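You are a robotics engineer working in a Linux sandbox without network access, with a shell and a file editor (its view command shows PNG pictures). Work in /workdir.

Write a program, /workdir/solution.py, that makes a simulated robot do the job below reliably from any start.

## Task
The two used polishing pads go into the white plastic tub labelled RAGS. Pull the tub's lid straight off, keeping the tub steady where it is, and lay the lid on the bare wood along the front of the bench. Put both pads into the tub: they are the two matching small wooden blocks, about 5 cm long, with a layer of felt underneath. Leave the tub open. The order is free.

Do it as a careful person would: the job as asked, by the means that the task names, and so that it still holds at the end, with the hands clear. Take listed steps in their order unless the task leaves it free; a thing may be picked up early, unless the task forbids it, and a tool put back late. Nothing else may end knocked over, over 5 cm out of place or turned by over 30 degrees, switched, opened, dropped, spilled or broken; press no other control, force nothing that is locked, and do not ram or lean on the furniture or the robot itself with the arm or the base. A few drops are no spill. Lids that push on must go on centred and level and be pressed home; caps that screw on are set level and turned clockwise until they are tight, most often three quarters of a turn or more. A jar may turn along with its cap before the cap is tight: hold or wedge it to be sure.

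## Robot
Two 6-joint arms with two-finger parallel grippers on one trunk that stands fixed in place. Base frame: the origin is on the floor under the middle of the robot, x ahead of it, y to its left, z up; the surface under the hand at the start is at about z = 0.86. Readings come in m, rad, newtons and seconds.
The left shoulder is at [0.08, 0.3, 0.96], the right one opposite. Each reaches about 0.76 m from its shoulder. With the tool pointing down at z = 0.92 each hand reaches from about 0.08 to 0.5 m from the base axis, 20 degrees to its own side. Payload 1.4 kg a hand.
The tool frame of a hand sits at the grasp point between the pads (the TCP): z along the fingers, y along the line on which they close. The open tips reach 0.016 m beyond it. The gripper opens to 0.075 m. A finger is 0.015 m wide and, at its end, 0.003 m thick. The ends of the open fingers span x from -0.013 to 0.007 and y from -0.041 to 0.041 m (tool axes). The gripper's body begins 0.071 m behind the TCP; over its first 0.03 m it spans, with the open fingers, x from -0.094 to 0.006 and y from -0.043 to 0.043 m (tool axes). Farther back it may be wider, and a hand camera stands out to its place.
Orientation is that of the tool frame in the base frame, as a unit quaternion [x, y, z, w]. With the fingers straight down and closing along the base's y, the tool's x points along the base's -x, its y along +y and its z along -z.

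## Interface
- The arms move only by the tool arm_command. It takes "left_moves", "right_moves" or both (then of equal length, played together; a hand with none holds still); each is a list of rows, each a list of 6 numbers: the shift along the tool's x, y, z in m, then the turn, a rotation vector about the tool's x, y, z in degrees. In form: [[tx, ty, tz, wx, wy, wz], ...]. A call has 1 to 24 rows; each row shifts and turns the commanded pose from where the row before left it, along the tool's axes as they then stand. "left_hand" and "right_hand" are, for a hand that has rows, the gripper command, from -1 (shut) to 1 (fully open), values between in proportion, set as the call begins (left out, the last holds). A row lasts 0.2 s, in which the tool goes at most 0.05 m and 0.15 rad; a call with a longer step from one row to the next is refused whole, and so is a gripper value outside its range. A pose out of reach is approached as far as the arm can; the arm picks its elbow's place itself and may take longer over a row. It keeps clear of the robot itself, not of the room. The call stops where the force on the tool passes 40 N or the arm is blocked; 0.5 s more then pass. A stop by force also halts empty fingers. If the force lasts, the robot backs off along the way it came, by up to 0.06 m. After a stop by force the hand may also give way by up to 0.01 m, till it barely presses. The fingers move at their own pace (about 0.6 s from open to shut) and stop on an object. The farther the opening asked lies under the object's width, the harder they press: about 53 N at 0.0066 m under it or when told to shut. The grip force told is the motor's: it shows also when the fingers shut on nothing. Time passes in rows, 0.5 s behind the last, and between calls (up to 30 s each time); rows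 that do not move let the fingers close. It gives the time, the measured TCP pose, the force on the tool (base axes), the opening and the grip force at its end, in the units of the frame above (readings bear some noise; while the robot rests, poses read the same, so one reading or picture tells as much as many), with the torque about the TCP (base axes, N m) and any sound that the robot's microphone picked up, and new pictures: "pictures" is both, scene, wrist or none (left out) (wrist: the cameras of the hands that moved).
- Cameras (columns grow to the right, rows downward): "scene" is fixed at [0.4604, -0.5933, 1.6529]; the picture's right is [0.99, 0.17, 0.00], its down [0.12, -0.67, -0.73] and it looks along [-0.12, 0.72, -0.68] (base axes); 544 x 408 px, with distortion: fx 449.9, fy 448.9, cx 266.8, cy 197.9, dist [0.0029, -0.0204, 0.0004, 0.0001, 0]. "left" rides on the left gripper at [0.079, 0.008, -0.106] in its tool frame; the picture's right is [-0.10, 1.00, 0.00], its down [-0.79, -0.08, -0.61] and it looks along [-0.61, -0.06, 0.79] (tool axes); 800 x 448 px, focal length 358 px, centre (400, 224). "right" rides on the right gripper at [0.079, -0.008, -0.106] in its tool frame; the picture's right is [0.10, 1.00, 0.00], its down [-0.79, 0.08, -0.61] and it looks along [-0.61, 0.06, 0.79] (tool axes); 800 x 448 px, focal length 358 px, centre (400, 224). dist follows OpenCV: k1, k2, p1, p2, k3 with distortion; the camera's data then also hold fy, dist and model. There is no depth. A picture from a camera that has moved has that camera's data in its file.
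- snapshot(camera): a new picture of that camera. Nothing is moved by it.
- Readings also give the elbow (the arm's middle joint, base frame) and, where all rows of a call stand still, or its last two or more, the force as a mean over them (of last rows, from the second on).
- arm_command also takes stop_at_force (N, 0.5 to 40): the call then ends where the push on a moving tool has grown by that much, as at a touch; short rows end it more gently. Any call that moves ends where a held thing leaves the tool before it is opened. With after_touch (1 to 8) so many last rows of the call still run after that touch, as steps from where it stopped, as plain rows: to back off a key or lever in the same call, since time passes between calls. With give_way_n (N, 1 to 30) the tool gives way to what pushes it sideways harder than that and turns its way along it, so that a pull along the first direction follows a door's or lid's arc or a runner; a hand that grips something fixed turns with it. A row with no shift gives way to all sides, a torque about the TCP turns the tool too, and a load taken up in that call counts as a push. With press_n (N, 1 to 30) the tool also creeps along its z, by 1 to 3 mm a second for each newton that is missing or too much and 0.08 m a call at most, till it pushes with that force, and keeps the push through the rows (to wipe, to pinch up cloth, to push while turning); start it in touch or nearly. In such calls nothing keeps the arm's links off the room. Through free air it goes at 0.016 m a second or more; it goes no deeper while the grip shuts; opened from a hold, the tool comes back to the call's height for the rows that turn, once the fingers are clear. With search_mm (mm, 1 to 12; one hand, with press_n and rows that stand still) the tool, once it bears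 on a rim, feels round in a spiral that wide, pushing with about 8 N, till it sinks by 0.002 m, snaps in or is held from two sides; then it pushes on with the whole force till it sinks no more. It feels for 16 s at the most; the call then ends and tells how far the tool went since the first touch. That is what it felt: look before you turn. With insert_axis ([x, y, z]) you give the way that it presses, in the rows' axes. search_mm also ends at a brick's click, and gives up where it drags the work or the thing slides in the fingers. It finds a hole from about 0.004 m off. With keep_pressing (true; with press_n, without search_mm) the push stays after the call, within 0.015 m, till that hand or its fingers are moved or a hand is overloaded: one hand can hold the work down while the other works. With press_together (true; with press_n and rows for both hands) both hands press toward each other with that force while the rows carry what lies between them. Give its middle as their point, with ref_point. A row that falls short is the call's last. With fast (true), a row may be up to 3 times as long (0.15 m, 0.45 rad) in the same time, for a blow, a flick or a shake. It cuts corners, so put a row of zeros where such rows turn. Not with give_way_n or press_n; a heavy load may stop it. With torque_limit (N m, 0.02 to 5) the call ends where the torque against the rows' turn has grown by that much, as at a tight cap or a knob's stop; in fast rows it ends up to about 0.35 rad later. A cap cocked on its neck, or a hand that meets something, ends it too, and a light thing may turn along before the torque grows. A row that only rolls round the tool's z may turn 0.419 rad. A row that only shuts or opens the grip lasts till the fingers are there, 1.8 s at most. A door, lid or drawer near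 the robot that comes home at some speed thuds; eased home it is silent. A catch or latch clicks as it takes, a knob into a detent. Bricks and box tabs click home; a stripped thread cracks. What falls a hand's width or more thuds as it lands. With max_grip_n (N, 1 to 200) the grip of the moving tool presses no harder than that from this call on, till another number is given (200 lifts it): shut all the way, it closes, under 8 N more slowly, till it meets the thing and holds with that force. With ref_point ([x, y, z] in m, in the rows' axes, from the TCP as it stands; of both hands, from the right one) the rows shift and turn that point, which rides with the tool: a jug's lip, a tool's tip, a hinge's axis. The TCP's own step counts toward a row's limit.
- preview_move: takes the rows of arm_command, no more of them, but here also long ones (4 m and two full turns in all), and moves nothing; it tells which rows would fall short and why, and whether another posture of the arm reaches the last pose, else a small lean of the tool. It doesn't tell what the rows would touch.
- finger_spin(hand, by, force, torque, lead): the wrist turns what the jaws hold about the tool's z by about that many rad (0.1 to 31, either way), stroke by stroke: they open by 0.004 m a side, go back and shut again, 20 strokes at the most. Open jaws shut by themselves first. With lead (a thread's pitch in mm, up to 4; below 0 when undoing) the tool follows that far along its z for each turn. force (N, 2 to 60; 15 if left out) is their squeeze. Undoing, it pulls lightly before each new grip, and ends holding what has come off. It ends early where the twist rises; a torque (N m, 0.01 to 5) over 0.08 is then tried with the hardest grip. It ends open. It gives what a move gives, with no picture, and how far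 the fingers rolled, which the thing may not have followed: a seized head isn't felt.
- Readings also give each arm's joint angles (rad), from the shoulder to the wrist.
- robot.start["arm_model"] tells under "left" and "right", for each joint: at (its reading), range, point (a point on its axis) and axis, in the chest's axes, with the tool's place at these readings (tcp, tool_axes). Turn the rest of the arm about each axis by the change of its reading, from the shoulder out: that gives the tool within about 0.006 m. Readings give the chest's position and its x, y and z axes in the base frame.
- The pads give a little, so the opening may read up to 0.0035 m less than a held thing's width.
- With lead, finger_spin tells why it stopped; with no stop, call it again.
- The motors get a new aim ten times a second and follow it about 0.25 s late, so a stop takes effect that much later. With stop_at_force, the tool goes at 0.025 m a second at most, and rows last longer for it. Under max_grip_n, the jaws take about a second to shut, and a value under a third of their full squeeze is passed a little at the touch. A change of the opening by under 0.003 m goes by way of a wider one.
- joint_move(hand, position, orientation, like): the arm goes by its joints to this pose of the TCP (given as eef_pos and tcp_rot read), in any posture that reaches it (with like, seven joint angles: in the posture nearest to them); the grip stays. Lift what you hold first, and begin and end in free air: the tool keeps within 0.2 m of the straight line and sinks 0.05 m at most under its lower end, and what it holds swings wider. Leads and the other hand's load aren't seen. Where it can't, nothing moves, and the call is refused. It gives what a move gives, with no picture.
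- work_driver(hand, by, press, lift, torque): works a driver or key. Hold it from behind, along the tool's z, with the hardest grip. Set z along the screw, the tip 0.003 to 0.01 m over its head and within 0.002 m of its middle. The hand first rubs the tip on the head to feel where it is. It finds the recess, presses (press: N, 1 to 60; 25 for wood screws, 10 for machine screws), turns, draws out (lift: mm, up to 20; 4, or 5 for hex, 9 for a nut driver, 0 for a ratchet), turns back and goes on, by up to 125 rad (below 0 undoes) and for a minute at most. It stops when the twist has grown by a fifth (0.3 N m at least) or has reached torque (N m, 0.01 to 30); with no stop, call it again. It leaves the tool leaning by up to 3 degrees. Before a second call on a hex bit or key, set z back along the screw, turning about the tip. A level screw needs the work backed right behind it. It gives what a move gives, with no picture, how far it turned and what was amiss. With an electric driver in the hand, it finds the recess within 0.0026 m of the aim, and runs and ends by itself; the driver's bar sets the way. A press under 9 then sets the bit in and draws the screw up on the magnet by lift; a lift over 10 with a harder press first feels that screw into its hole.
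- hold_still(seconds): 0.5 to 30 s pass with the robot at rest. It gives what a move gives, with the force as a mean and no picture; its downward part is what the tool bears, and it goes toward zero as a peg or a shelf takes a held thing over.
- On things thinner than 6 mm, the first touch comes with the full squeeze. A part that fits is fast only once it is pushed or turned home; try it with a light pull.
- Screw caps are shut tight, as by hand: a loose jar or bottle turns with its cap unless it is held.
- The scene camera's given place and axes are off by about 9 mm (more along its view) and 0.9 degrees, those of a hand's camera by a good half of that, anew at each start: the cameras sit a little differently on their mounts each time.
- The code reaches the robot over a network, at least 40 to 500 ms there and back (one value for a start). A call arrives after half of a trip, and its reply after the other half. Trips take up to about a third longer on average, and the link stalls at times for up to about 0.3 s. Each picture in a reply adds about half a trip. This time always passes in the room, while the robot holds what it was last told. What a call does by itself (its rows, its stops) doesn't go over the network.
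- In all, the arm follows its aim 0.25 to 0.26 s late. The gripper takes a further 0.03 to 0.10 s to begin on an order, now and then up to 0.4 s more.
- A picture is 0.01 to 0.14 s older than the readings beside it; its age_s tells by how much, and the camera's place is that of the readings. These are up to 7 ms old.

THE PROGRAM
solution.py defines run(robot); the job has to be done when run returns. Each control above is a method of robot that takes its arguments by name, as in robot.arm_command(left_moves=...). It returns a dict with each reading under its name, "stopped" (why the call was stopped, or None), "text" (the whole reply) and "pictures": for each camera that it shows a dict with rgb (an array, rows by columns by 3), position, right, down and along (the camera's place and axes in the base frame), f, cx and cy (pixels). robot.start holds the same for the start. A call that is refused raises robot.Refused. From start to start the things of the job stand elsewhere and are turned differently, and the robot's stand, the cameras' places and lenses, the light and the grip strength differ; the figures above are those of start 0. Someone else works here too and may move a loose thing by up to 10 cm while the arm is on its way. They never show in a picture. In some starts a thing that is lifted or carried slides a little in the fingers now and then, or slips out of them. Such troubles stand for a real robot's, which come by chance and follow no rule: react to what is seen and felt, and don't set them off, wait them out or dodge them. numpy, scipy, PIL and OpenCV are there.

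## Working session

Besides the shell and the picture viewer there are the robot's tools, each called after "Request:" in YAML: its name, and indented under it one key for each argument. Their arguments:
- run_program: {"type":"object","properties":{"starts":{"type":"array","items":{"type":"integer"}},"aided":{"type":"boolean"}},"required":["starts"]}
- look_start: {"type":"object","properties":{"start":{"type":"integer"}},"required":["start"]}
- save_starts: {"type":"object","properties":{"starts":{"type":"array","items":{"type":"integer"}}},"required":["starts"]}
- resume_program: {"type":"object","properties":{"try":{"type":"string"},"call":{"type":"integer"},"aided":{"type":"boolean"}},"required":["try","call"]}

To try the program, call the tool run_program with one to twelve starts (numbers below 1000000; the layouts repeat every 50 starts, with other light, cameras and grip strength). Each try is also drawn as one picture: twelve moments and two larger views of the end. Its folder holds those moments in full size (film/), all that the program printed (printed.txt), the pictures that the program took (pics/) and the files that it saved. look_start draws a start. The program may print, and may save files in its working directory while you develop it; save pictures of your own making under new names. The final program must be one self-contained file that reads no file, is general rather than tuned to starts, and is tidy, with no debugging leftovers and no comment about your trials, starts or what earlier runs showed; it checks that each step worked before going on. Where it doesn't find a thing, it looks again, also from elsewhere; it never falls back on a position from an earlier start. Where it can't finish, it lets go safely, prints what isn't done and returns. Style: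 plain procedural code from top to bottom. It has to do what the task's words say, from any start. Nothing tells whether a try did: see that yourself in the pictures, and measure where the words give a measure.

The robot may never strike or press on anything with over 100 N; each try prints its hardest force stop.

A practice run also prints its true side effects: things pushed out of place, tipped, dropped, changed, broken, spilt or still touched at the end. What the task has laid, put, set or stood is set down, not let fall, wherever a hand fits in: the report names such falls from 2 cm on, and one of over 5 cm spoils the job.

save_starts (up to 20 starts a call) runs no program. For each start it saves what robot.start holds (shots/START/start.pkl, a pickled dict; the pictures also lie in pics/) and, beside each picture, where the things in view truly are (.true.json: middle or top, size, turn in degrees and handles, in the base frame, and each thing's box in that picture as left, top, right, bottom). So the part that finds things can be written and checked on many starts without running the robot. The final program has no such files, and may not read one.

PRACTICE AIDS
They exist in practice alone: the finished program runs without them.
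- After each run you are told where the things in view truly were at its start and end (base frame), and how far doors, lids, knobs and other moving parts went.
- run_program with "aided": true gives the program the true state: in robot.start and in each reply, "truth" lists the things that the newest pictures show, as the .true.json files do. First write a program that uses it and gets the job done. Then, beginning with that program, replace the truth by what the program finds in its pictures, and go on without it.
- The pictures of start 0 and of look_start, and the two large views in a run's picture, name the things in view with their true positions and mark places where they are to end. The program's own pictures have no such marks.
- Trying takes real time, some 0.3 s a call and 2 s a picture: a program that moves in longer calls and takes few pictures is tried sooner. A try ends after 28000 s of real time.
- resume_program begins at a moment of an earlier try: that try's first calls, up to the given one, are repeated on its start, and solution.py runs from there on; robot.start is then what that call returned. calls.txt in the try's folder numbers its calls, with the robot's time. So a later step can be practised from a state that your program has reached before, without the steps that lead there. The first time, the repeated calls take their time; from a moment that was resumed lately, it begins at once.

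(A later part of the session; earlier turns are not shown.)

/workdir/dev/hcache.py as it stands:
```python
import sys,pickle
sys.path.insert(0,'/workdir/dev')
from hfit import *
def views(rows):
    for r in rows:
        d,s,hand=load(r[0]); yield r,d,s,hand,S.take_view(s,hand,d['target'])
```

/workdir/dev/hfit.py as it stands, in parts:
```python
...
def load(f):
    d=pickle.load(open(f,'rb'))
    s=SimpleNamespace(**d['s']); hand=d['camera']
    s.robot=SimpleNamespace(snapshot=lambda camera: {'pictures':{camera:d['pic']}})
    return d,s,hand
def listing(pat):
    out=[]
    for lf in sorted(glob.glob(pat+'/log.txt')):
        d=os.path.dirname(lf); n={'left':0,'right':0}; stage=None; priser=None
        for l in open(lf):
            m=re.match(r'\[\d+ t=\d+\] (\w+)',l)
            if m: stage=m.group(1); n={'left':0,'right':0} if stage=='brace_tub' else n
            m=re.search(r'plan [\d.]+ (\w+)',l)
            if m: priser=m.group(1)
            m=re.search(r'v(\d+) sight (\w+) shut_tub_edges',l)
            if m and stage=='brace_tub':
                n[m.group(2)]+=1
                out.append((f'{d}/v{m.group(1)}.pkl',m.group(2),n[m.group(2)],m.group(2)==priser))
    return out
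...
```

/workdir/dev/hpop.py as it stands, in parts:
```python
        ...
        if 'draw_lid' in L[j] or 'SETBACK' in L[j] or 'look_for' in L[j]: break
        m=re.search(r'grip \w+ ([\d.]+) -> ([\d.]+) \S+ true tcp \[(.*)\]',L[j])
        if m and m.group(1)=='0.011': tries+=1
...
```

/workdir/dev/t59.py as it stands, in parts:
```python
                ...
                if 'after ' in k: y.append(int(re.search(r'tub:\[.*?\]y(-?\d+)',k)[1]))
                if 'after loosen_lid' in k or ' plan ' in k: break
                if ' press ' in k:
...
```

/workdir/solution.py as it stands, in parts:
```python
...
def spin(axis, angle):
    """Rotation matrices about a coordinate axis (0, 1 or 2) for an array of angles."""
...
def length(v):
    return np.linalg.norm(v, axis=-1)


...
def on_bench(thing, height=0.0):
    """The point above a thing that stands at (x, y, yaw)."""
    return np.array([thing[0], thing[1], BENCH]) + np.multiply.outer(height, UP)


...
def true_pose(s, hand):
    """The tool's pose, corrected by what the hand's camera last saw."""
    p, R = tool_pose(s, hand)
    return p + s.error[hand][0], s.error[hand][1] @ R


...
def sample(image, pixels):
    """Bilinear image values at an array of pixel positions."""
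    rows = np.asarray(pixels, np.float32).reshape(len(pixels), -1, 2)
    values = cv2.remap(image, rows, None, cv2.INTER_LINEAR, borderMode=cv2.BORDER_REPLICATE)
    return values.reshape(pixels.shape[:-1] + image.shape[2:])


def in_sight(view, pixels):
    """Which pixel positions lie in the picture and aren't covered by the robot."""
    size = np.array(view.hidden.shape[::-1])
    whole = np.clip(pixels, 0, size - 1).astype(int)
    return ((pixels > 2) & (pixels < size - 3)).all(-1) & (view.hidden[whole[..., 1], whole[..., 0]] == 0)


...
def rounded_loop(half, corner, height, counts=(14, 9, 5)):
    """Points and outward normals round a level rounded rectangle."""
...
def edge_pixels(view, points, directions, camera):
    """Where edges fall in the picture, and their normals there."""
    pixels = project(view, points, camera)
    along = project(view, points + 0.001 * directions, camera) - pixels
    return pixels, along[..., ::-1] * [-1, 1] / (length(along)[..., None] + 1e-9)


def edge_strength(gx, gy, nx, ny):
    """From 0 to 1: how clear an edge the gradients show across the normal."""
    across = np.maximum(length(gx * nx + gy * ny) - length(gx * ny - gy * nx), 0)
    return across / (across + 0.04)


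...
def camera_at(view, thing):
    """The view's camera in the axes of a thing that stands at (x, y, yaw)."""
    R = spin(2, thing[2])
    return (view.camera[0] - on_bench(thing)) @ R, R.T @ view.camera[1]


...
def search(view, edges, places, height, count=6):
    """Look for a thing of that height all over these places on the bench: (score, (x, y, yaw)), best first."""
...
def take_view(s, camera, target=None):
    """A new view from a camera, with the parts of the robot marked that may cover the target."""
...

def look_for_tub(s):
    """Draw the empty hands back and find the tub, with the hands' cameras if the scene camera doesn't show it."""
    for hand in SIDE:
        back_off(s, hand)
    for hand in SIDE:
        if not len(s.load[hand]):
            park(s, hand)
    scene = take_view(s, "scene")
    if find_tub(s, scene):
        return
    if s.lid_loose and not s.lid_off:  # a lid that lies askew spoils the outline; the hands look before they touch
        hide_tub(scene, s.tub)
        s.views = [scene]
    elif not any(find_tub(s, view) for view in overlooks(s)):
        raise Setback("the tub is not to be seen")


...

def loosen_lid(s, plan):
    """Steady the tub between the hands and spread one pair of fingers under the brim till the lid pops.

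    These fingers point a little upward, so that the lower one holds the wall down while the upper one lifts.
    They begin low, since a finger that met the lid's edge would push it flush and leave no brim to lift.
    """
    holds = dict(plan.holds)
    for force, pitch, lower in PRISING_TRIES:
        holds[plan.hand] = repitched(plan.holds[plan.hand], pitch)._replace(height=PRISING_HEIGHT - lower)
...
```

```bash
cd /workdir && cp dev/final_v5.py solution.py && cat > dev/brims.py <<'E'
from hcache import *
import os; os.chdir('/workdir')
from PIL import Image, ImageDraw
ims=[]
for lf in [f for p in sys.argv[1:] for f in sorted(glob.glob(f'runs/{p}_*/log.txt'))]:
    L=open(lf).read().splitlines()
    for k,l in enumerate(L):
        m=re.search(r'v(\d+) brim (\w+) rise (\S+)',l)
        if not m: continue
        f=os.path.dirname(lf)+f'/v{m.group(1)}.pkl'
        d,s,hand=load(f); view=S.take_view(s,hand,d['target']); camera=S.camera_at(view,s.tub)
        points,normals=S.rounded_loop(S.LID_HALF,0.022,S.TUB_HEIGHT,(42,27,10))
        tool=(S.true_pose(s,hand)[0]-S.on_bench(s.tub))@S.spin(2,s.tub[2])
        near=(((camera[0]-points)*normals).sum(1)>0.3*S.length(camera[0]-points))&(S.length(points-tool)<0.07)
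        rises=np.arange(-40,55)*0.0005
        px,n=S.edge_pixels(view,points[near]+rises[:,None,None]*S.UP,np.cross(S.UP,normals[near]),camera)
        seen=S.in_sight(view,px); st=S.edge_strength(S.sample(view.gx,px),S.sample(view.gy,px),n[...,:1],n[...,1:])
        sup=(st*seen).sum(1)/(seen.sum(1)+4); v=(sup[:-14]+sup[10:-4]+sup[14:])/3; i=v.argmax()
        rival=v[np.abs(np.arange(len(v))-i)>6].max()
        tries=0; pop=None; after=''
        for j in range(k,len(L)):
            if 'SETBACK' in L[j] or 'look_for' in L[j]: break
            if 'after loosen' in L[j]: after=re.sub(r' oil.*| wax.*','',L[j].split('loosen_lid')[1]); break
            mm=re.search(r'grip \w+ ([\d.]+) -> ([\d.]+) \S+ true tcp \[(.*)\]',L[j])
            if mm and mm.group(1)=='0.011': tries+=1
            if mm and 'pop' in L[j-1] and '!' in L[j-1]: pop=round((float(mm.group(3).split()[2])+float(mm.group(2))/2+0.003-1.01)*1000,1),mm.group(1)
        print(f[5:-4],hand,f'rise {m.group(3)} ({rises[i]*1000:.1f}) votes {v[i]:.2f} rival {rival:.2f} n {seen[i].sum()} tries {tries} pop {pop}',after)
        box=(330,60,470,260); Z=2.2
        im=Image.fromarray(d['pic']['rgb']).crop(box).resize((308,440),Image.BICUBIC); dr=ImageDraw.Draw(im)
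        for j in (i,i+14):
            for u in px[j][seen[j]]:
                x,y=(u+0.5-box[:2])*Z; dr.ellipse([x-1,y-1,x+1,y+1],fill=(0,255,0))
        dr.text((3,3),f'{f[5:-8]} {rises[i]*1000:.1f}',fill=(255,255,0)); ims.append(im)
m=Image.new('RGB',(308*6,440*((len(ims)+5)//6)))
for i,im in enumerate(ims): m.paste(im,((i%6)*308,(i//6)*440))
m.save('dev/brims.png')
E
cd dev && python3 brims.py 120
```

```text
120_start1/v08 left rise 0.5 (0.5) votes 0.74 rival 0.52 n 34 tries 2 pop (0.6, '0.015')  ite tub:[0.507, 0.068, 0.935]y-152t0 tub lid:[0.507, 0.068, 1.017]y-151t3
120_start12/v08 right rise 1.5 (1.5) votes 0.80 rival 0.58 n 31 tries 1 pop (-1.3, '0.019')  ite tub:[0.551, 0.148, 0.935]y146t0 tub lid:[0.551, 0.148, 1.015]y148t0
120_start144/v08 left rise -0.5 (-0.5) votes 0.73 rival 0.54 n 27 tries 1 pop (-1.6, '0.019')  ite tub:[0.538, 0.034, 0.935]y-141t0 tub lid:[0.538, 0.034, 1.017]y-141t2
120_start21/v08 left rise -5.0 (-5.0) votes 0.71 rival 0.47 n 27 tries 3 pop (3.3, '0.011')  ite tub:[0.485, -0.033, 0.935]y-144t0 tub lid:[0.484, -0.034, 1.019]y-143t5
120_start215/v08 right rise -0.5 (-0.5) votes 0.80 rival 0.53 n 27 tries 2 pop (0.5, '0.015')  ite tub:[0.453, -0.001, 0.935]y-34t0 tub lid:[0.452, -0.001, 1.017]y-34t3
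120_start226/v08 right rise 0.5 (0.5) votes 0.77 rival 0.49 n 20 tries 2 pop (2.6, '0.019')  ite tub:[0.51, 0.128, 0.935]y-63t0 tub lid:[0.51, 0.128, 1.016]y-63t2
120_start246/v08 right rise -5.0 (-5.0) votes 0.70 rival 0.48 n 19 tries 2 pop (2.6, '0.019')  ite tub:[0.564, 0.154, 0.935]y-75t0 tub lid:[0.564, 0.154, 1.018]y-75t3
120_start258/v08 left rise 0.0 (0.0) votes 0.73 rival 0.50 n 31 tries 2 pop (1.3, '0.019')  ite tub:[0.543, 0.136, 0.935]y-139t0 tub lid:[0.543, 0.136, 1.017]y-139t4
120_start296/v08 right rise -9.0 (-9.0) votes 0.72 rival 0.54 n 17 tries 3 pop (0.2, '0.011')  ite tub:[0.563, 0.16, 0.935]y-73t0 tub lid:[0.563, 0.16, 1.017]y-73t2
120_start65/v08 right rise 0.5 (0.5) votes 0.80 rival 0.53 n 29 tries 2 pop (-0.6, '0.015')  ite tub:[0.452, -0.002, 0.935]y-32t0 tub lid:[0.453, -0.002, 1.016]y-32t2
120_start9/v08 right rise 0.5 (0.5) votes 0.69 rival 0.50 n 23 tries 1 pop (-0.6, '0.019')  ite tub:[0.54, 0.091, 0.935]y58t0 tub lid:[0.54, 0.091, 1.017]y58t2
120_start94/v08 left rise -5.5 (-5.5) votes 0.72 rival 0.54 n 25 tries 2 pop (0.5, '0.011')  ite tub:[0.538, 0.036, 0.935]y-138t0 tub lid:[0.537, 0.034, 1.018]y-136t4
```

View /workdir/dev/brims.png

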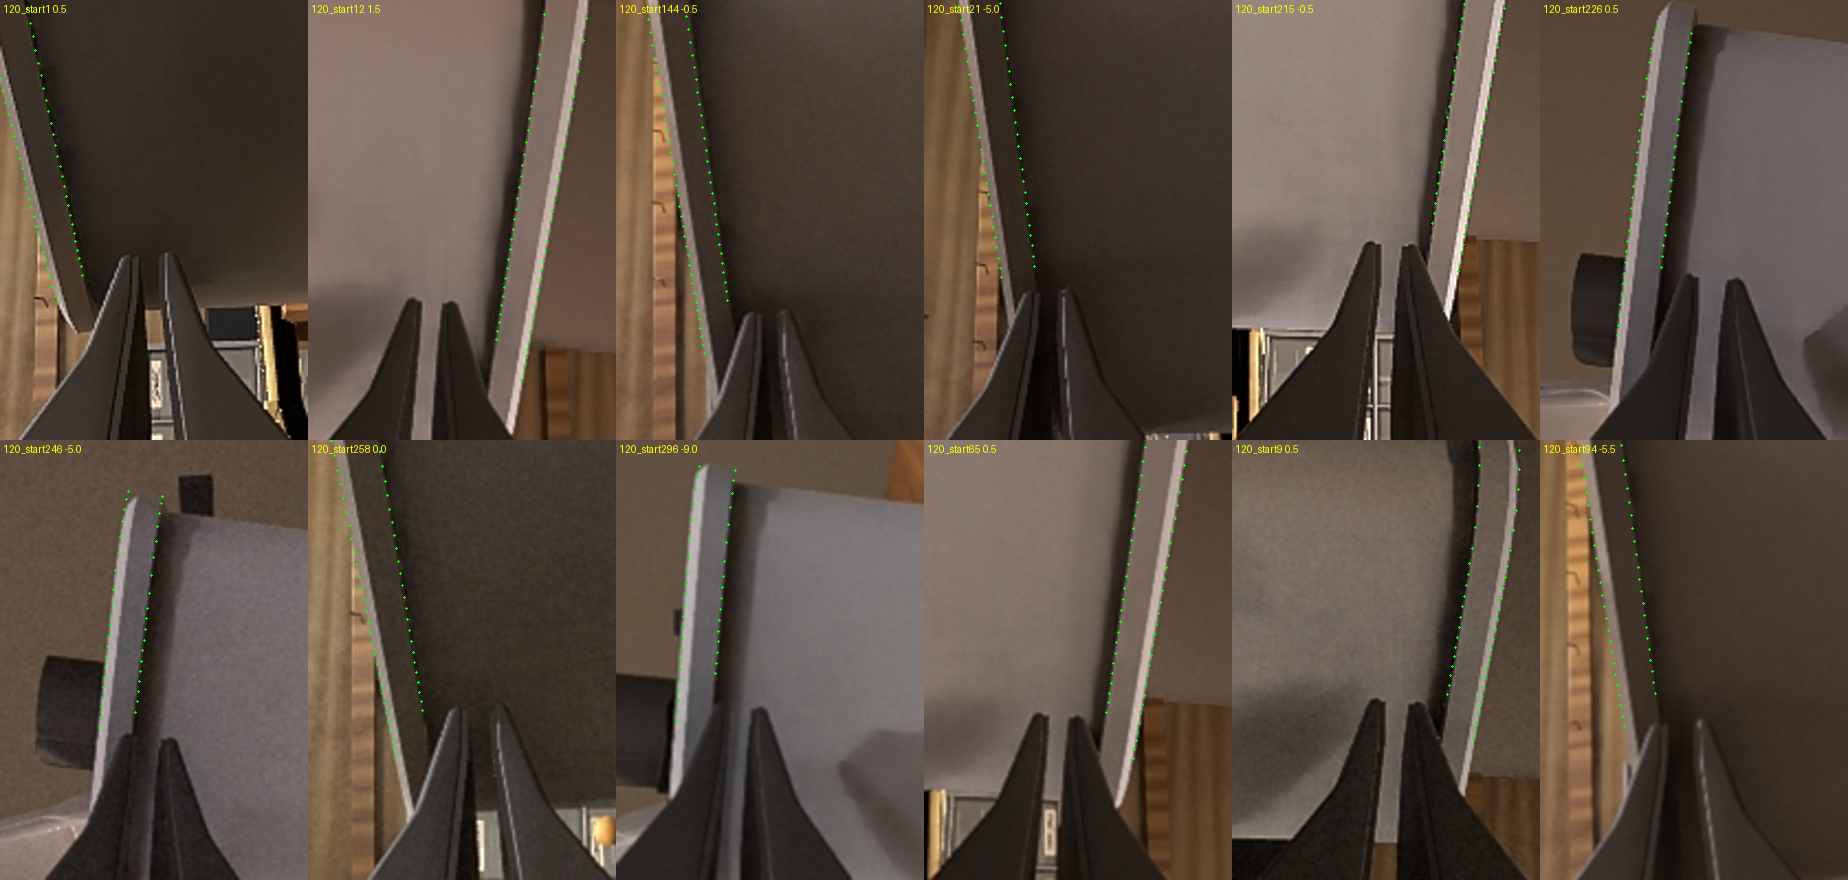

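```bash
cd /workdir; cat dev/build.sh; wc -l src/*; diff -ru dev/src_v5 src
```

```text
#!/bin/bash
cd /workdir; cat src/[a-y]_*.py "$@" > solution.py; python3 -c "import ast;ast.parse(open('solution.py').read())"; wc -l solution.py
  228 src/a_geometry.py
  212 src/b_motion.py
  354 src/c_vision.py
  224 src/d_plans.py
  248 src/e_looks.py
  350 src/f_job.py
 1616 total
diff -ru dev/src_v5/a_geometry.py src/a_geometry.py
--- dev/src_v5/a_geometry.py	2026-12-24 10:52:56.430246272 +0000
+++ src/a_geometry.py	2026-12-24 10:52:56.489237764 +0000
@@ -27,6 +27,7 @@
 TUB_SCORE = 0.38
 ASKEW_SCORE = 0.32
 LID_SCORE = 0.55
+BRIM_SCORE = 0.5
 PAD_SCORE = 0.28
 
 SIDE = {"left": 1, "right": -1}
diff -ru dev/src_v5/e_looks.py src/e_looks.py
--- dev/src_v5/e_looks.py	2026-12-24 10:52:56.430148512 +0000
+++ src/e_looks.py	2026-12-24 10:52:56.486353012 +0000
@@ -100,6 +100,23 @@
     return offset
 
 
+def sight_brim(s, hand):
+    """Correct a hand's height by the lid's brim beside its fingertips: by its lower, chamfered and upper edges."""
+    view = take_view(s, hand, on_bench(s.tub, TUB_HEIGHT))
+    camera = camera_at(view, s.tub)
+    points, normals = rounded_loop(LID_HALF, 0.022, TUB_HEIGHT, (42, 27, 10))
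+    tool = (true_pose(s, hand)[0] - on_bench(s.tub)) @ spin(2, s.tub[2])
+    near = (((camera[0] - points) * normals).sum(1) > 0.3 * length(camera[0] - points)) & (length(points - tool) < 0.07)
+    rises = np.arange(-40, 55) * 0.0005
+    pixels, across = edge_pixels(view, points[near] + rises[:, None, None] * UP, np.cross(UP, normals[near]), camera)
+    seen = in_sight(view, pixels)
+    strength = edge_strength(sample(view.gx, pixels), sample(view.gy, pixels), across[..., :1], across[..., 1:])
+    support = (strength * seen).sum(1) / (seen.sum(1) + 4)
+    votes = (support[:-14] + support[10:-4] + support[14:]) / 3
+    if votes.max() > BRIM_SCORE:
+        s.error[hand][0][2] -= rises[votes.argmax()]
+
+
 def tub_came_along(s, hand):
     """Whether the camera of the hand that has lifted the lid shows the tub still right under it."""
     view = take_view(s, hand, on_bench(s.tub, TUB_HEIGHT))
diff -ru dev/src_v5/f_job.py src/f_job.py
--- dev/src_v5/f_job.py	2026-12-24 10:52:56.430199022 +0000
+++ src/f_job.py	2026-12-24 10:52:56.493219187 +0000
@@ -41,6 +41,9 @@
     shift_scene(s, offset)
     settle(s, {hand: off_wall(s, hold, 0.06) for hand, hold in plan.holds.items()}, tries=2)
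     sight_tub(s, SIDE, edges, 0.018, least, again=True)
+    if not s.lid_loose:
+        settle(s, {plan.hand: off_wall(s, plan.holds[plan.hand], 0.016)}, tries=2)
+        sight_brim(s, plan.hand)
     for hand, (shift, _) in s.error.items():  # a loose lid can pass for the rim, so the heights seen first are kept
         shift[2] = plan.height_errors.setdefault(hand, shift[2])
 
```

```bash
cd /workdir; cat src/a_geometry* src/b_motion*
```

```text
"""Open the RAGS tub, lay its lid on the bare wood and put the two polishing pads into it.

The tub is wider than a gripper opens, so both hands steady it by pressing on opposite walls.
One of them eases the lid up from under its brim, takes it by its edge and lifts it off.
Things are found by fitting their outlines to pictures; the same fits tell where the soft arms truly are.
The state of the job is kept in one namespace, s. Lengths are in m, angles in rad and forces in N.
"""
from collections import namedtuple
from contextlib import suppress
from itertools import chain
from types import SimpleNamespace

import cv2
import numpy as np
from scipy.spatial.transform import Rotation

UP = np.array([0.0, 0.0, 1.0])
BENCH = 0.86
STRIP_DEPTH = 0.24
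NEAREST_STRIP = 0.44
TUB_HALF = np.array([0.064, 0.047])
TUB_HEIGHT = 0.15
RIM = BENCH + TUB_HEIGHT
LID_HALF = np.array([0.068, 0.050])
LID_THICKNESS = 0.007
PAD_SIZE = np.array([0.052, 0.032, 0.028])
TUB_SCORE = 0.38
ASKEW_SCORE = 0.32
LID_SCORE = 0.55
BRIM_SCORE = 0.5
PAD_SCORE = 0.28

SIDE = {"left": 1, "right": -1}
OTHER = {"left": "right", "right": "left"}
FULL_OPENING = 0.075
EMPTY_OPENING = 0.0026
FULL_GRIP = 200
FINGER_POINTS = 28
FINGERTIP = 0.003
TIP = np.array([0.002, 0.0, 0.0155])
WRIST_TO_TCP = np.array([0.044, 0.0, 0.1663])
LINKS = np.array([0.264, 0.2523, 0.074])
ELBOW_BEND = 0.2404
JOINT_LOW = np.array([-2.5, -1.536, ELBOW_BEND + 0.2, -1.536, -1.536, -2.06])
JOINT_HIGH = np.array([2.5, 2.06, 3.05, 1.536, 1.536, 2.06])
JOINT_STIFFNESS = np.array([80.0, 80.0, 80.0, 10.0, 10.0, 10.0])
JOINT_TORQUE = np.array([12.0, 12.0, 12.0, 1.9, 2.3, 2.0])


class Setback(Exception):
    """A step did not work out; the message says what was seen or felt."""


# ---------------------------------------------------------------- geometry


def spin(axis, angle):
    """Rotation matrices about a coordinate axis (0, 1 or 2) for an array of angles."""
    angle = np.asarray(angle, float)
    i, j = (axis + 1) % 3, (axis + 2) % 3
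    R = np.zeros(angle.shape + (3, 3))
    R[..., axis, axis] = 1
    R[..., i, i] = R[..., j, j] = np.cos(angle)
    R[..., j, i] = np.sin(angle)
    R[..., i, j] = -np.sin(angle)
    return R


def turn(vector):
    return Rotation.from_rotvec(vector).as_matrix()


def turn_vector(R):
    return Rotation.from_matrix(R).as_rotvec()


def heading(angle):
    return spin(2, angle)[..., 0]


def wrap(angle, period=2 * np.pi):
    return (angle + period / 2) % period - period / 2


def length(v):
    return np.linalg.norm(v, axis=-1)


def combinations(*values):
    return [v.ravel() for v in np.meshgrid(*values, indexing="ij")]


def attitude(azimuth, pitch, roll=0.0):
    """Tool axes with the fingers toward azimuth, pitch below level; at roll 0 the camera is underneath."""
    return spin(2, azimuth) @ spin(1, np.pi / 2 + pitch) @ spin(2, roll)


def place(p, R, points):
    """Points given in the frames (p, R), in base axes; p and R may be batches."""
    return p[..., None, :] + points @ np.swapaxes(R, -1, -2)


def on_bench(thing, height=0.0):
    """The point above a thing that stands at (x, y, yaw)."""
    return np.array([thing[0], thing[1], BENCH]) + np.multiply.outer(height, UP)


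def outside(points, thing, half, corner):
    """Signed distance, seen from above, to a rounded rectangle at (x, y, yaw)."""
    d = np.abs((points - on_bench(thing)) @ spin(2, thing[2])[:, :2]) - half + corner
    return length(np.maximum(d, 0)) + np.minimum(d.max(-1), 0) - corner


# ---------------------------------------------------------------- arm model


def arm_pose(hand, q):
    """TCP position, tool axes and the places of shoulder, elbow and both wrist joints."""
    base = spin(2, q[..., 0])
    pitch = np.cumsum(q[..., 1:4], -1) - [0, ELBOW_BEND, 0]
    links = np.stack([np.sin(pitch), 0 * pitch, np.cos(pitch)], -1) * LINKS[:, None]
    joints = np.concatenate([0 * links[..., :1, :], np.cumsum(links, -2)], -2) + [0.02, 0, 0]
    joints = place(np.array([0.06, 0.3 * SIDE[hand], 0.96]), base, joints)
    R = base @ spin(1, pitch[..., 2]) @ spin(0, q[..., 4]) @ spin(2, q[..., 5])
    return joints[..., 3, :] + R @ WRIST_TO_TCP, R, joints


def arm_angles(hand, p, R):
    """Joint angles for a tool pose; a pose out of reach gives a straight elbow."""
    wrist = p - R @ WRIST_TO_TCP - [0.06, 0.3 * SIDE[hand], 0.96]
    azimuth = np.arctan2(wrist[..., 1], wrist[..., 0])
    M = spin(2, -azimuth) @ R
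    pitch = np.arctan2(M[..., 0, 2], M[..., 2, 2]) % (2 * np.pi)
    r = length(wrist[..., :2]) - 0.02 - LINKS[2] * np.sin(pitch)
    z = wrist[..., 2] - LINKS[2] * np.cos(pitch)
    a, b = LINKS[:2]
    bend = np.arccos(np.clip((r * r + z * z - a * a - b * b) / (2 * a * b), -1, 1))
    shoulder = np.arctan2(r, z) - np.arctan2(b * np.sin(bend), a + b * np.cos(bend))
    elbow = bend + ELBOW_BEND
    swing = -np.arcsin(np.clip(M[..., 1, 2], -1, 1))
    roll = np.arctan2(M[..., 1, 0], M[..., 1, 1])
    return np.stack([azimuth, shoulder, elbow, pitch - shoulder - elbow, swing, roll], -1)


def slack(q):
    """How far, in rad, a posture is from a joint limit or a straight elbow."""
    return np.minimum(q - JOINT_LOW, JOINT_HIGH - q).min(-1)


def in_range(q):
    """The nearest postures that keep all joints off their limits."""
    return np.clip(q, JOINT_LOW + 0.03, JOINT_HIGH - 0.03)


def reachable(hand, p, R):
    """This tool pose or, near the joints' limits, one that is leant about the fingertips as little as it must be."""
    leans = np.column_stack(combinations(*[np.linspace(-0.3, 0.3, 13)] * 3))
    leant = turn(leans) @ R
    q = arm_angles(hand, p + (R - leant) @ TIP, leant)
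    return arm_pose(hand, in_range(q[np.argmin(length(leans) + 5 * np.maximum(0.09 - slack(q), 0))]))[:2]


def stiction(hand, q):
    """By how much, in rad, friction holds each joint back; in the shoulder it grows with the arm's reach."""
    joints = arm_pose(hand, q)[2]
    return np.array([0.004, 0.027 * (length((joints[3] - joints[0])[:2]) + 0.04), 0.0065, 0.0045, 0.0055, 0.004])


def joint_torques(hand, q, force):
    """The joint torques with which the fingertips exert a force."""
    p, R, joints = arm_pose(hand, q)
    side = spin(2, q[..., 0])[..., 1]
    swing = (R @ spin(2, -q[..., 5]))[..., 0]
    axes = np.stack([0 * side + UP, side, side, side, swing, R[..., 2]], -2)
    pivots = joints[..., [0, 0, 1, 2, 3, 3], :]
    pivots[..., 0, :] = [0.06, 0.3 * SIDE[hand], 0.96]
    levers = (p + R @ TIP)[..., None, :] - pivots
    return (np.cross(axes, levers) * np.asarray(force)[..., None, :]).sum(-1)


def finger_points(opening):
    """Points along the edges of both fingers, tip first, in tool axes."""
    back = np.array([0.0, 0.012, 0.024, 0.036, 0.052, 0.07, 0.086])
    thickness = np.interp(back, [0, 0.028, 0.051, 0.086], [0.003, 0.007, 0.016, 0.027])
    flare = np.interp(back, [0, 0.015, 0.037, 0.086], [-0.004, -0.017, -0.031, -0.09])
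    edges = [(0 * back + 0.008, thickness), (flare, thickness / 2)]
    points = np.array([np.column_stack([x, s * (opening / 2 + y), TIP[2] - back]) for x, y in edges for s in (1, -1)])
    return points.transpose(1, 0, 2).reshape(-1, 3)


def arm_spheres(hand, q, opening, load=()):
    """Centres and radii of spheres that cover the fingers, the hand, its load and the arm."""
    p, R, joints = arm_pose(hand, q)
    body = [[x, y, -0.086, 0.016] for x in (-0.08, -0.044, -0.008) for y in (-0.03, 0.03)]
    body += [[-0.044, 0, -0.125, 0.04], [0.03, 0, -0.12, 0.014], [0.079, 0, -0.112, 0.02]]
    fingers = finger_points(opening)
    tool = np.vstack([np.column_stack([fingers, 0 * fingers[:, 0]]), body, np.reshape(load, (-1, 4))])
    shares = np.array([[0.5, 0.5, 0, 0], [0, 1, 0, 0], [0, 0.75, 0.25, 0], [0, 0.5, 0.5, 0],
                       [0, 0.25, 0.75, 0], [0, 0, 1, 0], [0, 0, 0, 1]])
    motor = joints[..., 3:, :] - 0.055 * (R @ spin(2, -q[..., 5]))[..., None, :, 0]
    centres = np.concatenate([place(p, R, tool[:, :3]), shares @ joints, motor], -2)
    return centres, np.r_[tool[:, 3], 0.04, 0.06, 0.045, 0.04, 0.04, 0.048, 0.042, 0.045]


def room_gap(s, centres, radii):
    """Distance of each sphere from the bench, the things on the mat and the robot's own stand."""
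    x, y, z = np.moveaxis(centres, -1, 0)
    mat = (s.strip or NEAREST_STRIP) + STRIP_DEPTH / 2
    gaps = [z - BENCH,
            np.hypot(np.maximum(mat + 0.02 - x, 0), np.maximum(z - BENCH - 0.035, 0)),
            np.hypot(np.maximum(mat + 0.11 - x, 0), np.maximum(z - BENCH - 0.11, 0)),
            np.hypot(x, y) - 0.06]
    return np.min(gaps, 0) - radii


def tub_gap(s, centres, radii, hollow=False):
    """Distance of each sphere from the tub; when hollow, from its wall alone."""
    aside = outside(centres, s.tub, TUB_HALF + (0 if hollow else 0.004), 0.018)
    above = centres[..., 2] - RIM - (0 if hollow else LID_THICKNESS)
    aside = np.abs(aside) if hollow else aside
    return np.hypot(np.maximum(aside, 0), np.maximum(above, 0)) + np.minimum(np.maximum(aside, above), 0) - radii


def pads_gap(pads, centres, radii):
    """Distance of each sphere from the given pads."""
    above = np.maximum(centres[..., 2] - BENCH - PAD_SIZE[2], 0)
    gaps = [np.hypot(np.maximum(outside(centres, pad, PAD_SIZE[:2] / 2, 0), 0), above) for pad in pads]
    return np.min(gaps + [1 + above], 0) - radii


# ---------------------------------------------------------------- moving


def tool_pose(s, hand):
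    return np.array(s.reading[hand + "_eef_pos"]), Rotation.from_quat(s.reading[hand + "_tcp_rot"]).as_matrix()


def posture(s, hand):
    return arm_angles(hand, *tool_pose(s, hand))


def opening_of(s, hand):
    return s.reading[hand + "_gripper_width"]


def true_pose(s, hand):
    """The tool's pose, corrected by what the hand's camera last saw."""
    p, R = tool_pose(s, hand)
    return p + s.error[hand][0], s.error[hand][1] @ R


def as_read(s, hand, p, R):
    """What the readings show when the tool truly is at this pose."""
    return p - s.error[hand][0], s.error[hand][1].T @ R


def aim_at(s, hand, p, R):
    """The pose to command so that the tool truly gets to this one, as nearly as the arm can."""
    return reachable(hand, *as_read(s, hand, p, R))


def listen(s, reply):
    """Follow the lid by ear: it pops as it comes out of its seat, and snaps if it goes home again."""
    heard = str(reply.get("heard") or "")
    if "pop" in heard or "snap" in heard:
        s.lid_loose = heard.rfind("pop") > heard.rfind("snap")
    return reply


def lose_track(s, hands):
    """After a move that was cut short, a hand's command is known only to lie near its readings."""
    for hand in hands:
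        s.aim[hand] = tool_pose(s, hand)
        s.adrift.add(hand)


def play(s, paths, rest=1, openings=None, **limits):
    """Command each hand through its poses, one a row; a stop is a setback."""
    rows = {}
    for hand, (p, R) in paths.items():
        p, R = np.vstack([s.aim[hand][0], p]), np.concatenate([[s.aim[hand][1]], R])
        back = np.swapaxes(R[:-1], 1, 2)
        shifts = (back @ np.diff(p, axis=0)[..., None])[..., 0]
        rows[hand] = np.hstack([shifts, np.degrees(turn_vector(back @ R[1:]))]).tolist() + [[0.0] * 6] * rest
    grips = {hand + "_hand": 2 * opening / FULL_OPENING - 1 for hand, opening in (openings or {}).items()}
    for first in range(0, max(map(len, rows.values())), 24):
        try:
            moves = {hand + "_moves": r[first:first + 24] for hand, r in rows.items()}
            s.reading = listen(s, s.robot.arm_command(**moves, **grips, **limits))
            trouble = s.reading["stopped"] or ("out of reach" in s.reading["text"] and "a pose was out of reach")
        except s.robot.Refused as refusal:
            trouble = f"a move was refused: {refusal}"
        if trouble:
            lose_track(s, paths)
            raise Setback(trouble)
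    s.aim.update({hand: (p[-1], R[-1]) for hand, (p, R) in paths.items()})


def glide(s, goals, step=0.01, **options):
    """Take the commands of the hands in straight lines to their goals, given as the readings show them."""
    goals = {hand: arm_pose(hand, in_range(arm_angles(hand, *pose)))[:2] for hand, pose in goals.items()}
    turns = {hand: turn_vector(s.aim[hand][1].T @ R) for hand, (p, R) in goals.items()}
    rows = max(max(length(p - s.aim[hand][0]) / step, length(turns[hand]) / 0.08) for hand, (p, R) in goals.items())
    shares = np.linspace(0, 1, int(rows) + 2)[1:, None]
    play(s, {hand: (s.aim[hand][0] + shares * (p - s.aim[hand][0]), s.aim[hand][1] @ turn(shares * turns[hand]))
             for hand, (p, R) in goals.items()}, **options)


def shift_hand(s, hand, vector, step=0.01, **options):
    glide(s, {hand: (s.aim[hand][0] + vector, s.aim[hand][1])}, step, **options)


def set_grip(s, hand, opening, rest=3, force=FULL_GRIP):
    shift_hand(s, hand, np.zeros(3), rest=rest, openings={hand: opening}, max_grip_n=force)


def settle(s, goals, step=0.008, tries=3, near=0.0015):
    """Bring the hands to true poses, leading each joint's command by what its sag and friction hold back."""
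    for _ in range(tries):
        aims, before = {}, {}
        for hand, pose in goals.items():
            p, R = aim_at(s, hand, *pose)
            here, axes = tool_pose(s, hand)
            if length(p - here) > near or length(turn_vector(axes.T @ R)) > 0.02:
                wanted, before[hand] = arm_angles(hand, p, R), posture(s, hand)
                lag = np.clip(arm_angles(hand, *s.aim[hand]) - before[hand], -0.05, 0.05)
                way, friction = wanted - before[hand], stiction(hand, wanted)
                s.sag[hand] = np.clip(s.sag[hand], lag - friction, lag + friction)
                lead = np.where(np.abs(way) < 0.0015, lag, s.sag[hand] + np.sign(way) * friction)
                aims[hand] = arm_pose(hand, wanted + lead)[:2]
        if not aims:
            return
        glide(s, aims, step)
        for hand, q in before.items():
            moved, lag = posture(s, hand) - q, arm_angles(hand, *s.aim[hand]) - posture(s, hand)
            s.sag[hand] = np.where(np.abs(moved) > 0.004, lag - np.sign(moved) * stiction(hand, q), s.sag[hand])


def press(s, rests, forces):
    """Command the hands so far past the postures in which they rest that they push with these forces."""
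    paths = {}
    for hand, q in rests.items():
        loaded = in_range(q + joint_torques(hand, q, forces[hand]) / JOINT_STIFFNESS)
        paths[hand] = arm_pose(hand, np.linspace(arm_angles(hand, *s.aim[hand]), loaded, 6)[1:])[:2]
    play(s, paths)


def clearance(s, hand, q):
    """How much of the room that it needs an arm has in these postures: 1 or more is enough."""
    centres, radii = arm_spheres(hand, q, opening_of(s, hand), s.load[hand])
    centres = centres + s.error[hand][0]
    others, other_radii = arm_spheres(OTHER[hand], posture(s, OTHER[hand]), opening_of(s, OTHER[hand]))
    near = slice(FINGER_POINTS - 4, None)
    between = length(centres[..., ::2, None, :] - others[near]) - radii[::2, None] - other_radii[near]
    gaps = [room_gap(s, centres, radii).min(-1) / 0.035, pads_gap(s.pads, centres, radii).min(-1) / 0.03,
            between.min((-1, -2)) / 0.04, slack(q) / 0.1]
    if s.tub is not None:
        gaps.append(tub_gap(s, centres, radii).min(-1) / 0.055)
    if len(s.load[hand]):
        carried = centres[..., -8 - len(s.load[hand]):-8, 0].mean(-1)
        gaps.append((carried - s.strip + STRIP_DEPTH / 2) / 0.06)
    return np.min(gaps, 0)


def route(s, hand, first, last):
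    """The shortest chain of postures from first to last that keeps as clear as its ends allow."""
    needed = np.minimum(clearance(s, hand, np.array([first, last])) - 0.05, 1)
    shares = np.linspace(0, 1, 25)
    wanted = np.minimum(np.minimum(needed[0] + 3 * shares, needed[1] + 3 * (1 - shares)), 1)
    spread = np.array([0.3, 0.35, 0.35, 0.4, 0.3, 0.3])
    nudges = np.random.default_rng(0).normal(size=(300, 6)) * spread * np.linspace(0, 1.6, 300)[:, None]
    best = -np.inf, None
    for middle in in_range((first + last) / 2 + nudges):
        postures = np.vstack([np.linspace(first, middle, 13)[:-1], np.linspace(middle, last, 13)])
        spare = (clearance(s, hand, postures) - wanted).min()
        if spare > best[0]:
            best = spare, middle
        if spare >= 0:
            break
    if best[0] < -0.5:
        raise Setback(f"the {hand} arm has no clear way to its goal")
    return [first, best[1], last]


def joint_path(hand, postures, step):
    """Tool poses along a chain of postures, evenly paced and at most step apart."""
    dense = np.vstack([np.linspace(a, b, 60) for a, b in zip(postures, postures[1:])])
    p, R, _ = arm_pose(hand, dense)
    turning = np.maximum(length(turn_vector(np.swapaxes(R[:-1], 1, 2) @ R[1:])), np.abs(np.diff(dense, axis=0)).max(1))
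    pace = np.r_[0, np.cumsum(np.maximum(length(np.diff(p, axis=0)) / step, turning / 0.12))]
    marks = np.linspace(0, pace[-1], int(pace[-1]) + 2)[1:]
    return arm_pose(hand, np.column_stack([np.interp(marks, pace, angles) for angles in dense.T]))[:2]


def travel(s, hand, p, R, step=0.035, **options):
    """Move a hand through free air to a true pose."""
    postures = route(s, hand, arm_angles(hand, *s.aim[hand]), arm_angles(hand, *aim_at(s, hand, p, R)))
    play(s, {hand: joint_path(hand, postures, step)}, **options)
    if length(tool_pose(s, hand)[0] - s.aim[hand][0]) > 0.035:
        lose_track(s, [hand])
        raise Setback(f"the {hand} hand did not get to where it was sent")


def back_off(s, hand):
    """Take a hand that is close to something a short straight way into the open."""
    p, R = tool_pose(s, hand)
    here = true_pose(s, hand)[0]
    if length(s.aim[hand][0] - p) > 0.018:  # it bears on something, which it would drag along
        press(s, {hand: posture(s, hand)}, {hand: np.zeros(3)})
    if s.tub is not None and outside(here, s.tub, TUB_HALF - 0.012, 0.01) < 0 and here[2] < RIM + 0.04:
        shift_hand(s, hand, (RIM + 0.05 - here[2]) * UP, rest=0)
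    elif (room := clearance(s, hand, posture(s, hand))) < 0.7:
        ways = np.vstack([-R[:, 2], np.column_stack(combinations([-1, 0, 0.5], [-1, 0, 1], [0.2, 1, 3]))])
        ways = 0.06 * ways / length(ways)[:, None]
        lines = p + ways[:, None] * np.array([0.1, 0.2, 0.4, 0.7, 1])[:, None]
        postures = arm_angles(hand, lines, np.broadcast_to(R, lines.shape + (3,)))
        gains = np.minimum(clearance(s, hand, postures), 1.2) - room
        merit = gains.sum(1) + 10 * np.minimum(gains, 0).sum(1) + 5 * ways @ [-1, SIDE[hand], 0]
        shift_hand(s, hand, ways[merit.argmax()], step=0.015, rest=0)


def forget_error(s, hand):
    """Keep only the part of a hand's error that changes little with its posture: its height and its lean."""
    shift, twist = s.error[hand]
    s.error[hand] = np.clip(shift * UP, -0.015, 0.015), turn(np.clip(turn_vector(twist) * [1, 1, 0], -0.1, 0.1))


def park(s, hand):
    """Draw a hand back from the bench, out of the scene camera's way."""
    back_off(s, hand)
    forget_error(s, hand)
    p, R = np.array([0.25, 0.43 * SIDE[hand], 1.06]), attitude(0.5 * SIDE[hand], 0.95)
    if length(s.aim[hand][0] - p) > 0.03:
        travel(s, hand, p, R)
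    if hand in s.adrift:
        s.adrift.remove(hand)
        with suppress(s.robot.Refused):
            goal = {"position": p.tolist(), "orientation": Rotation.from_matrix(R).as_quat().tolist()}
            s.reading = listen(s, s.robot.joint_move(hand=hand, like=s.reading[hand + "_joint angles"], **goal))
            s.aim[hand] = p, R
```

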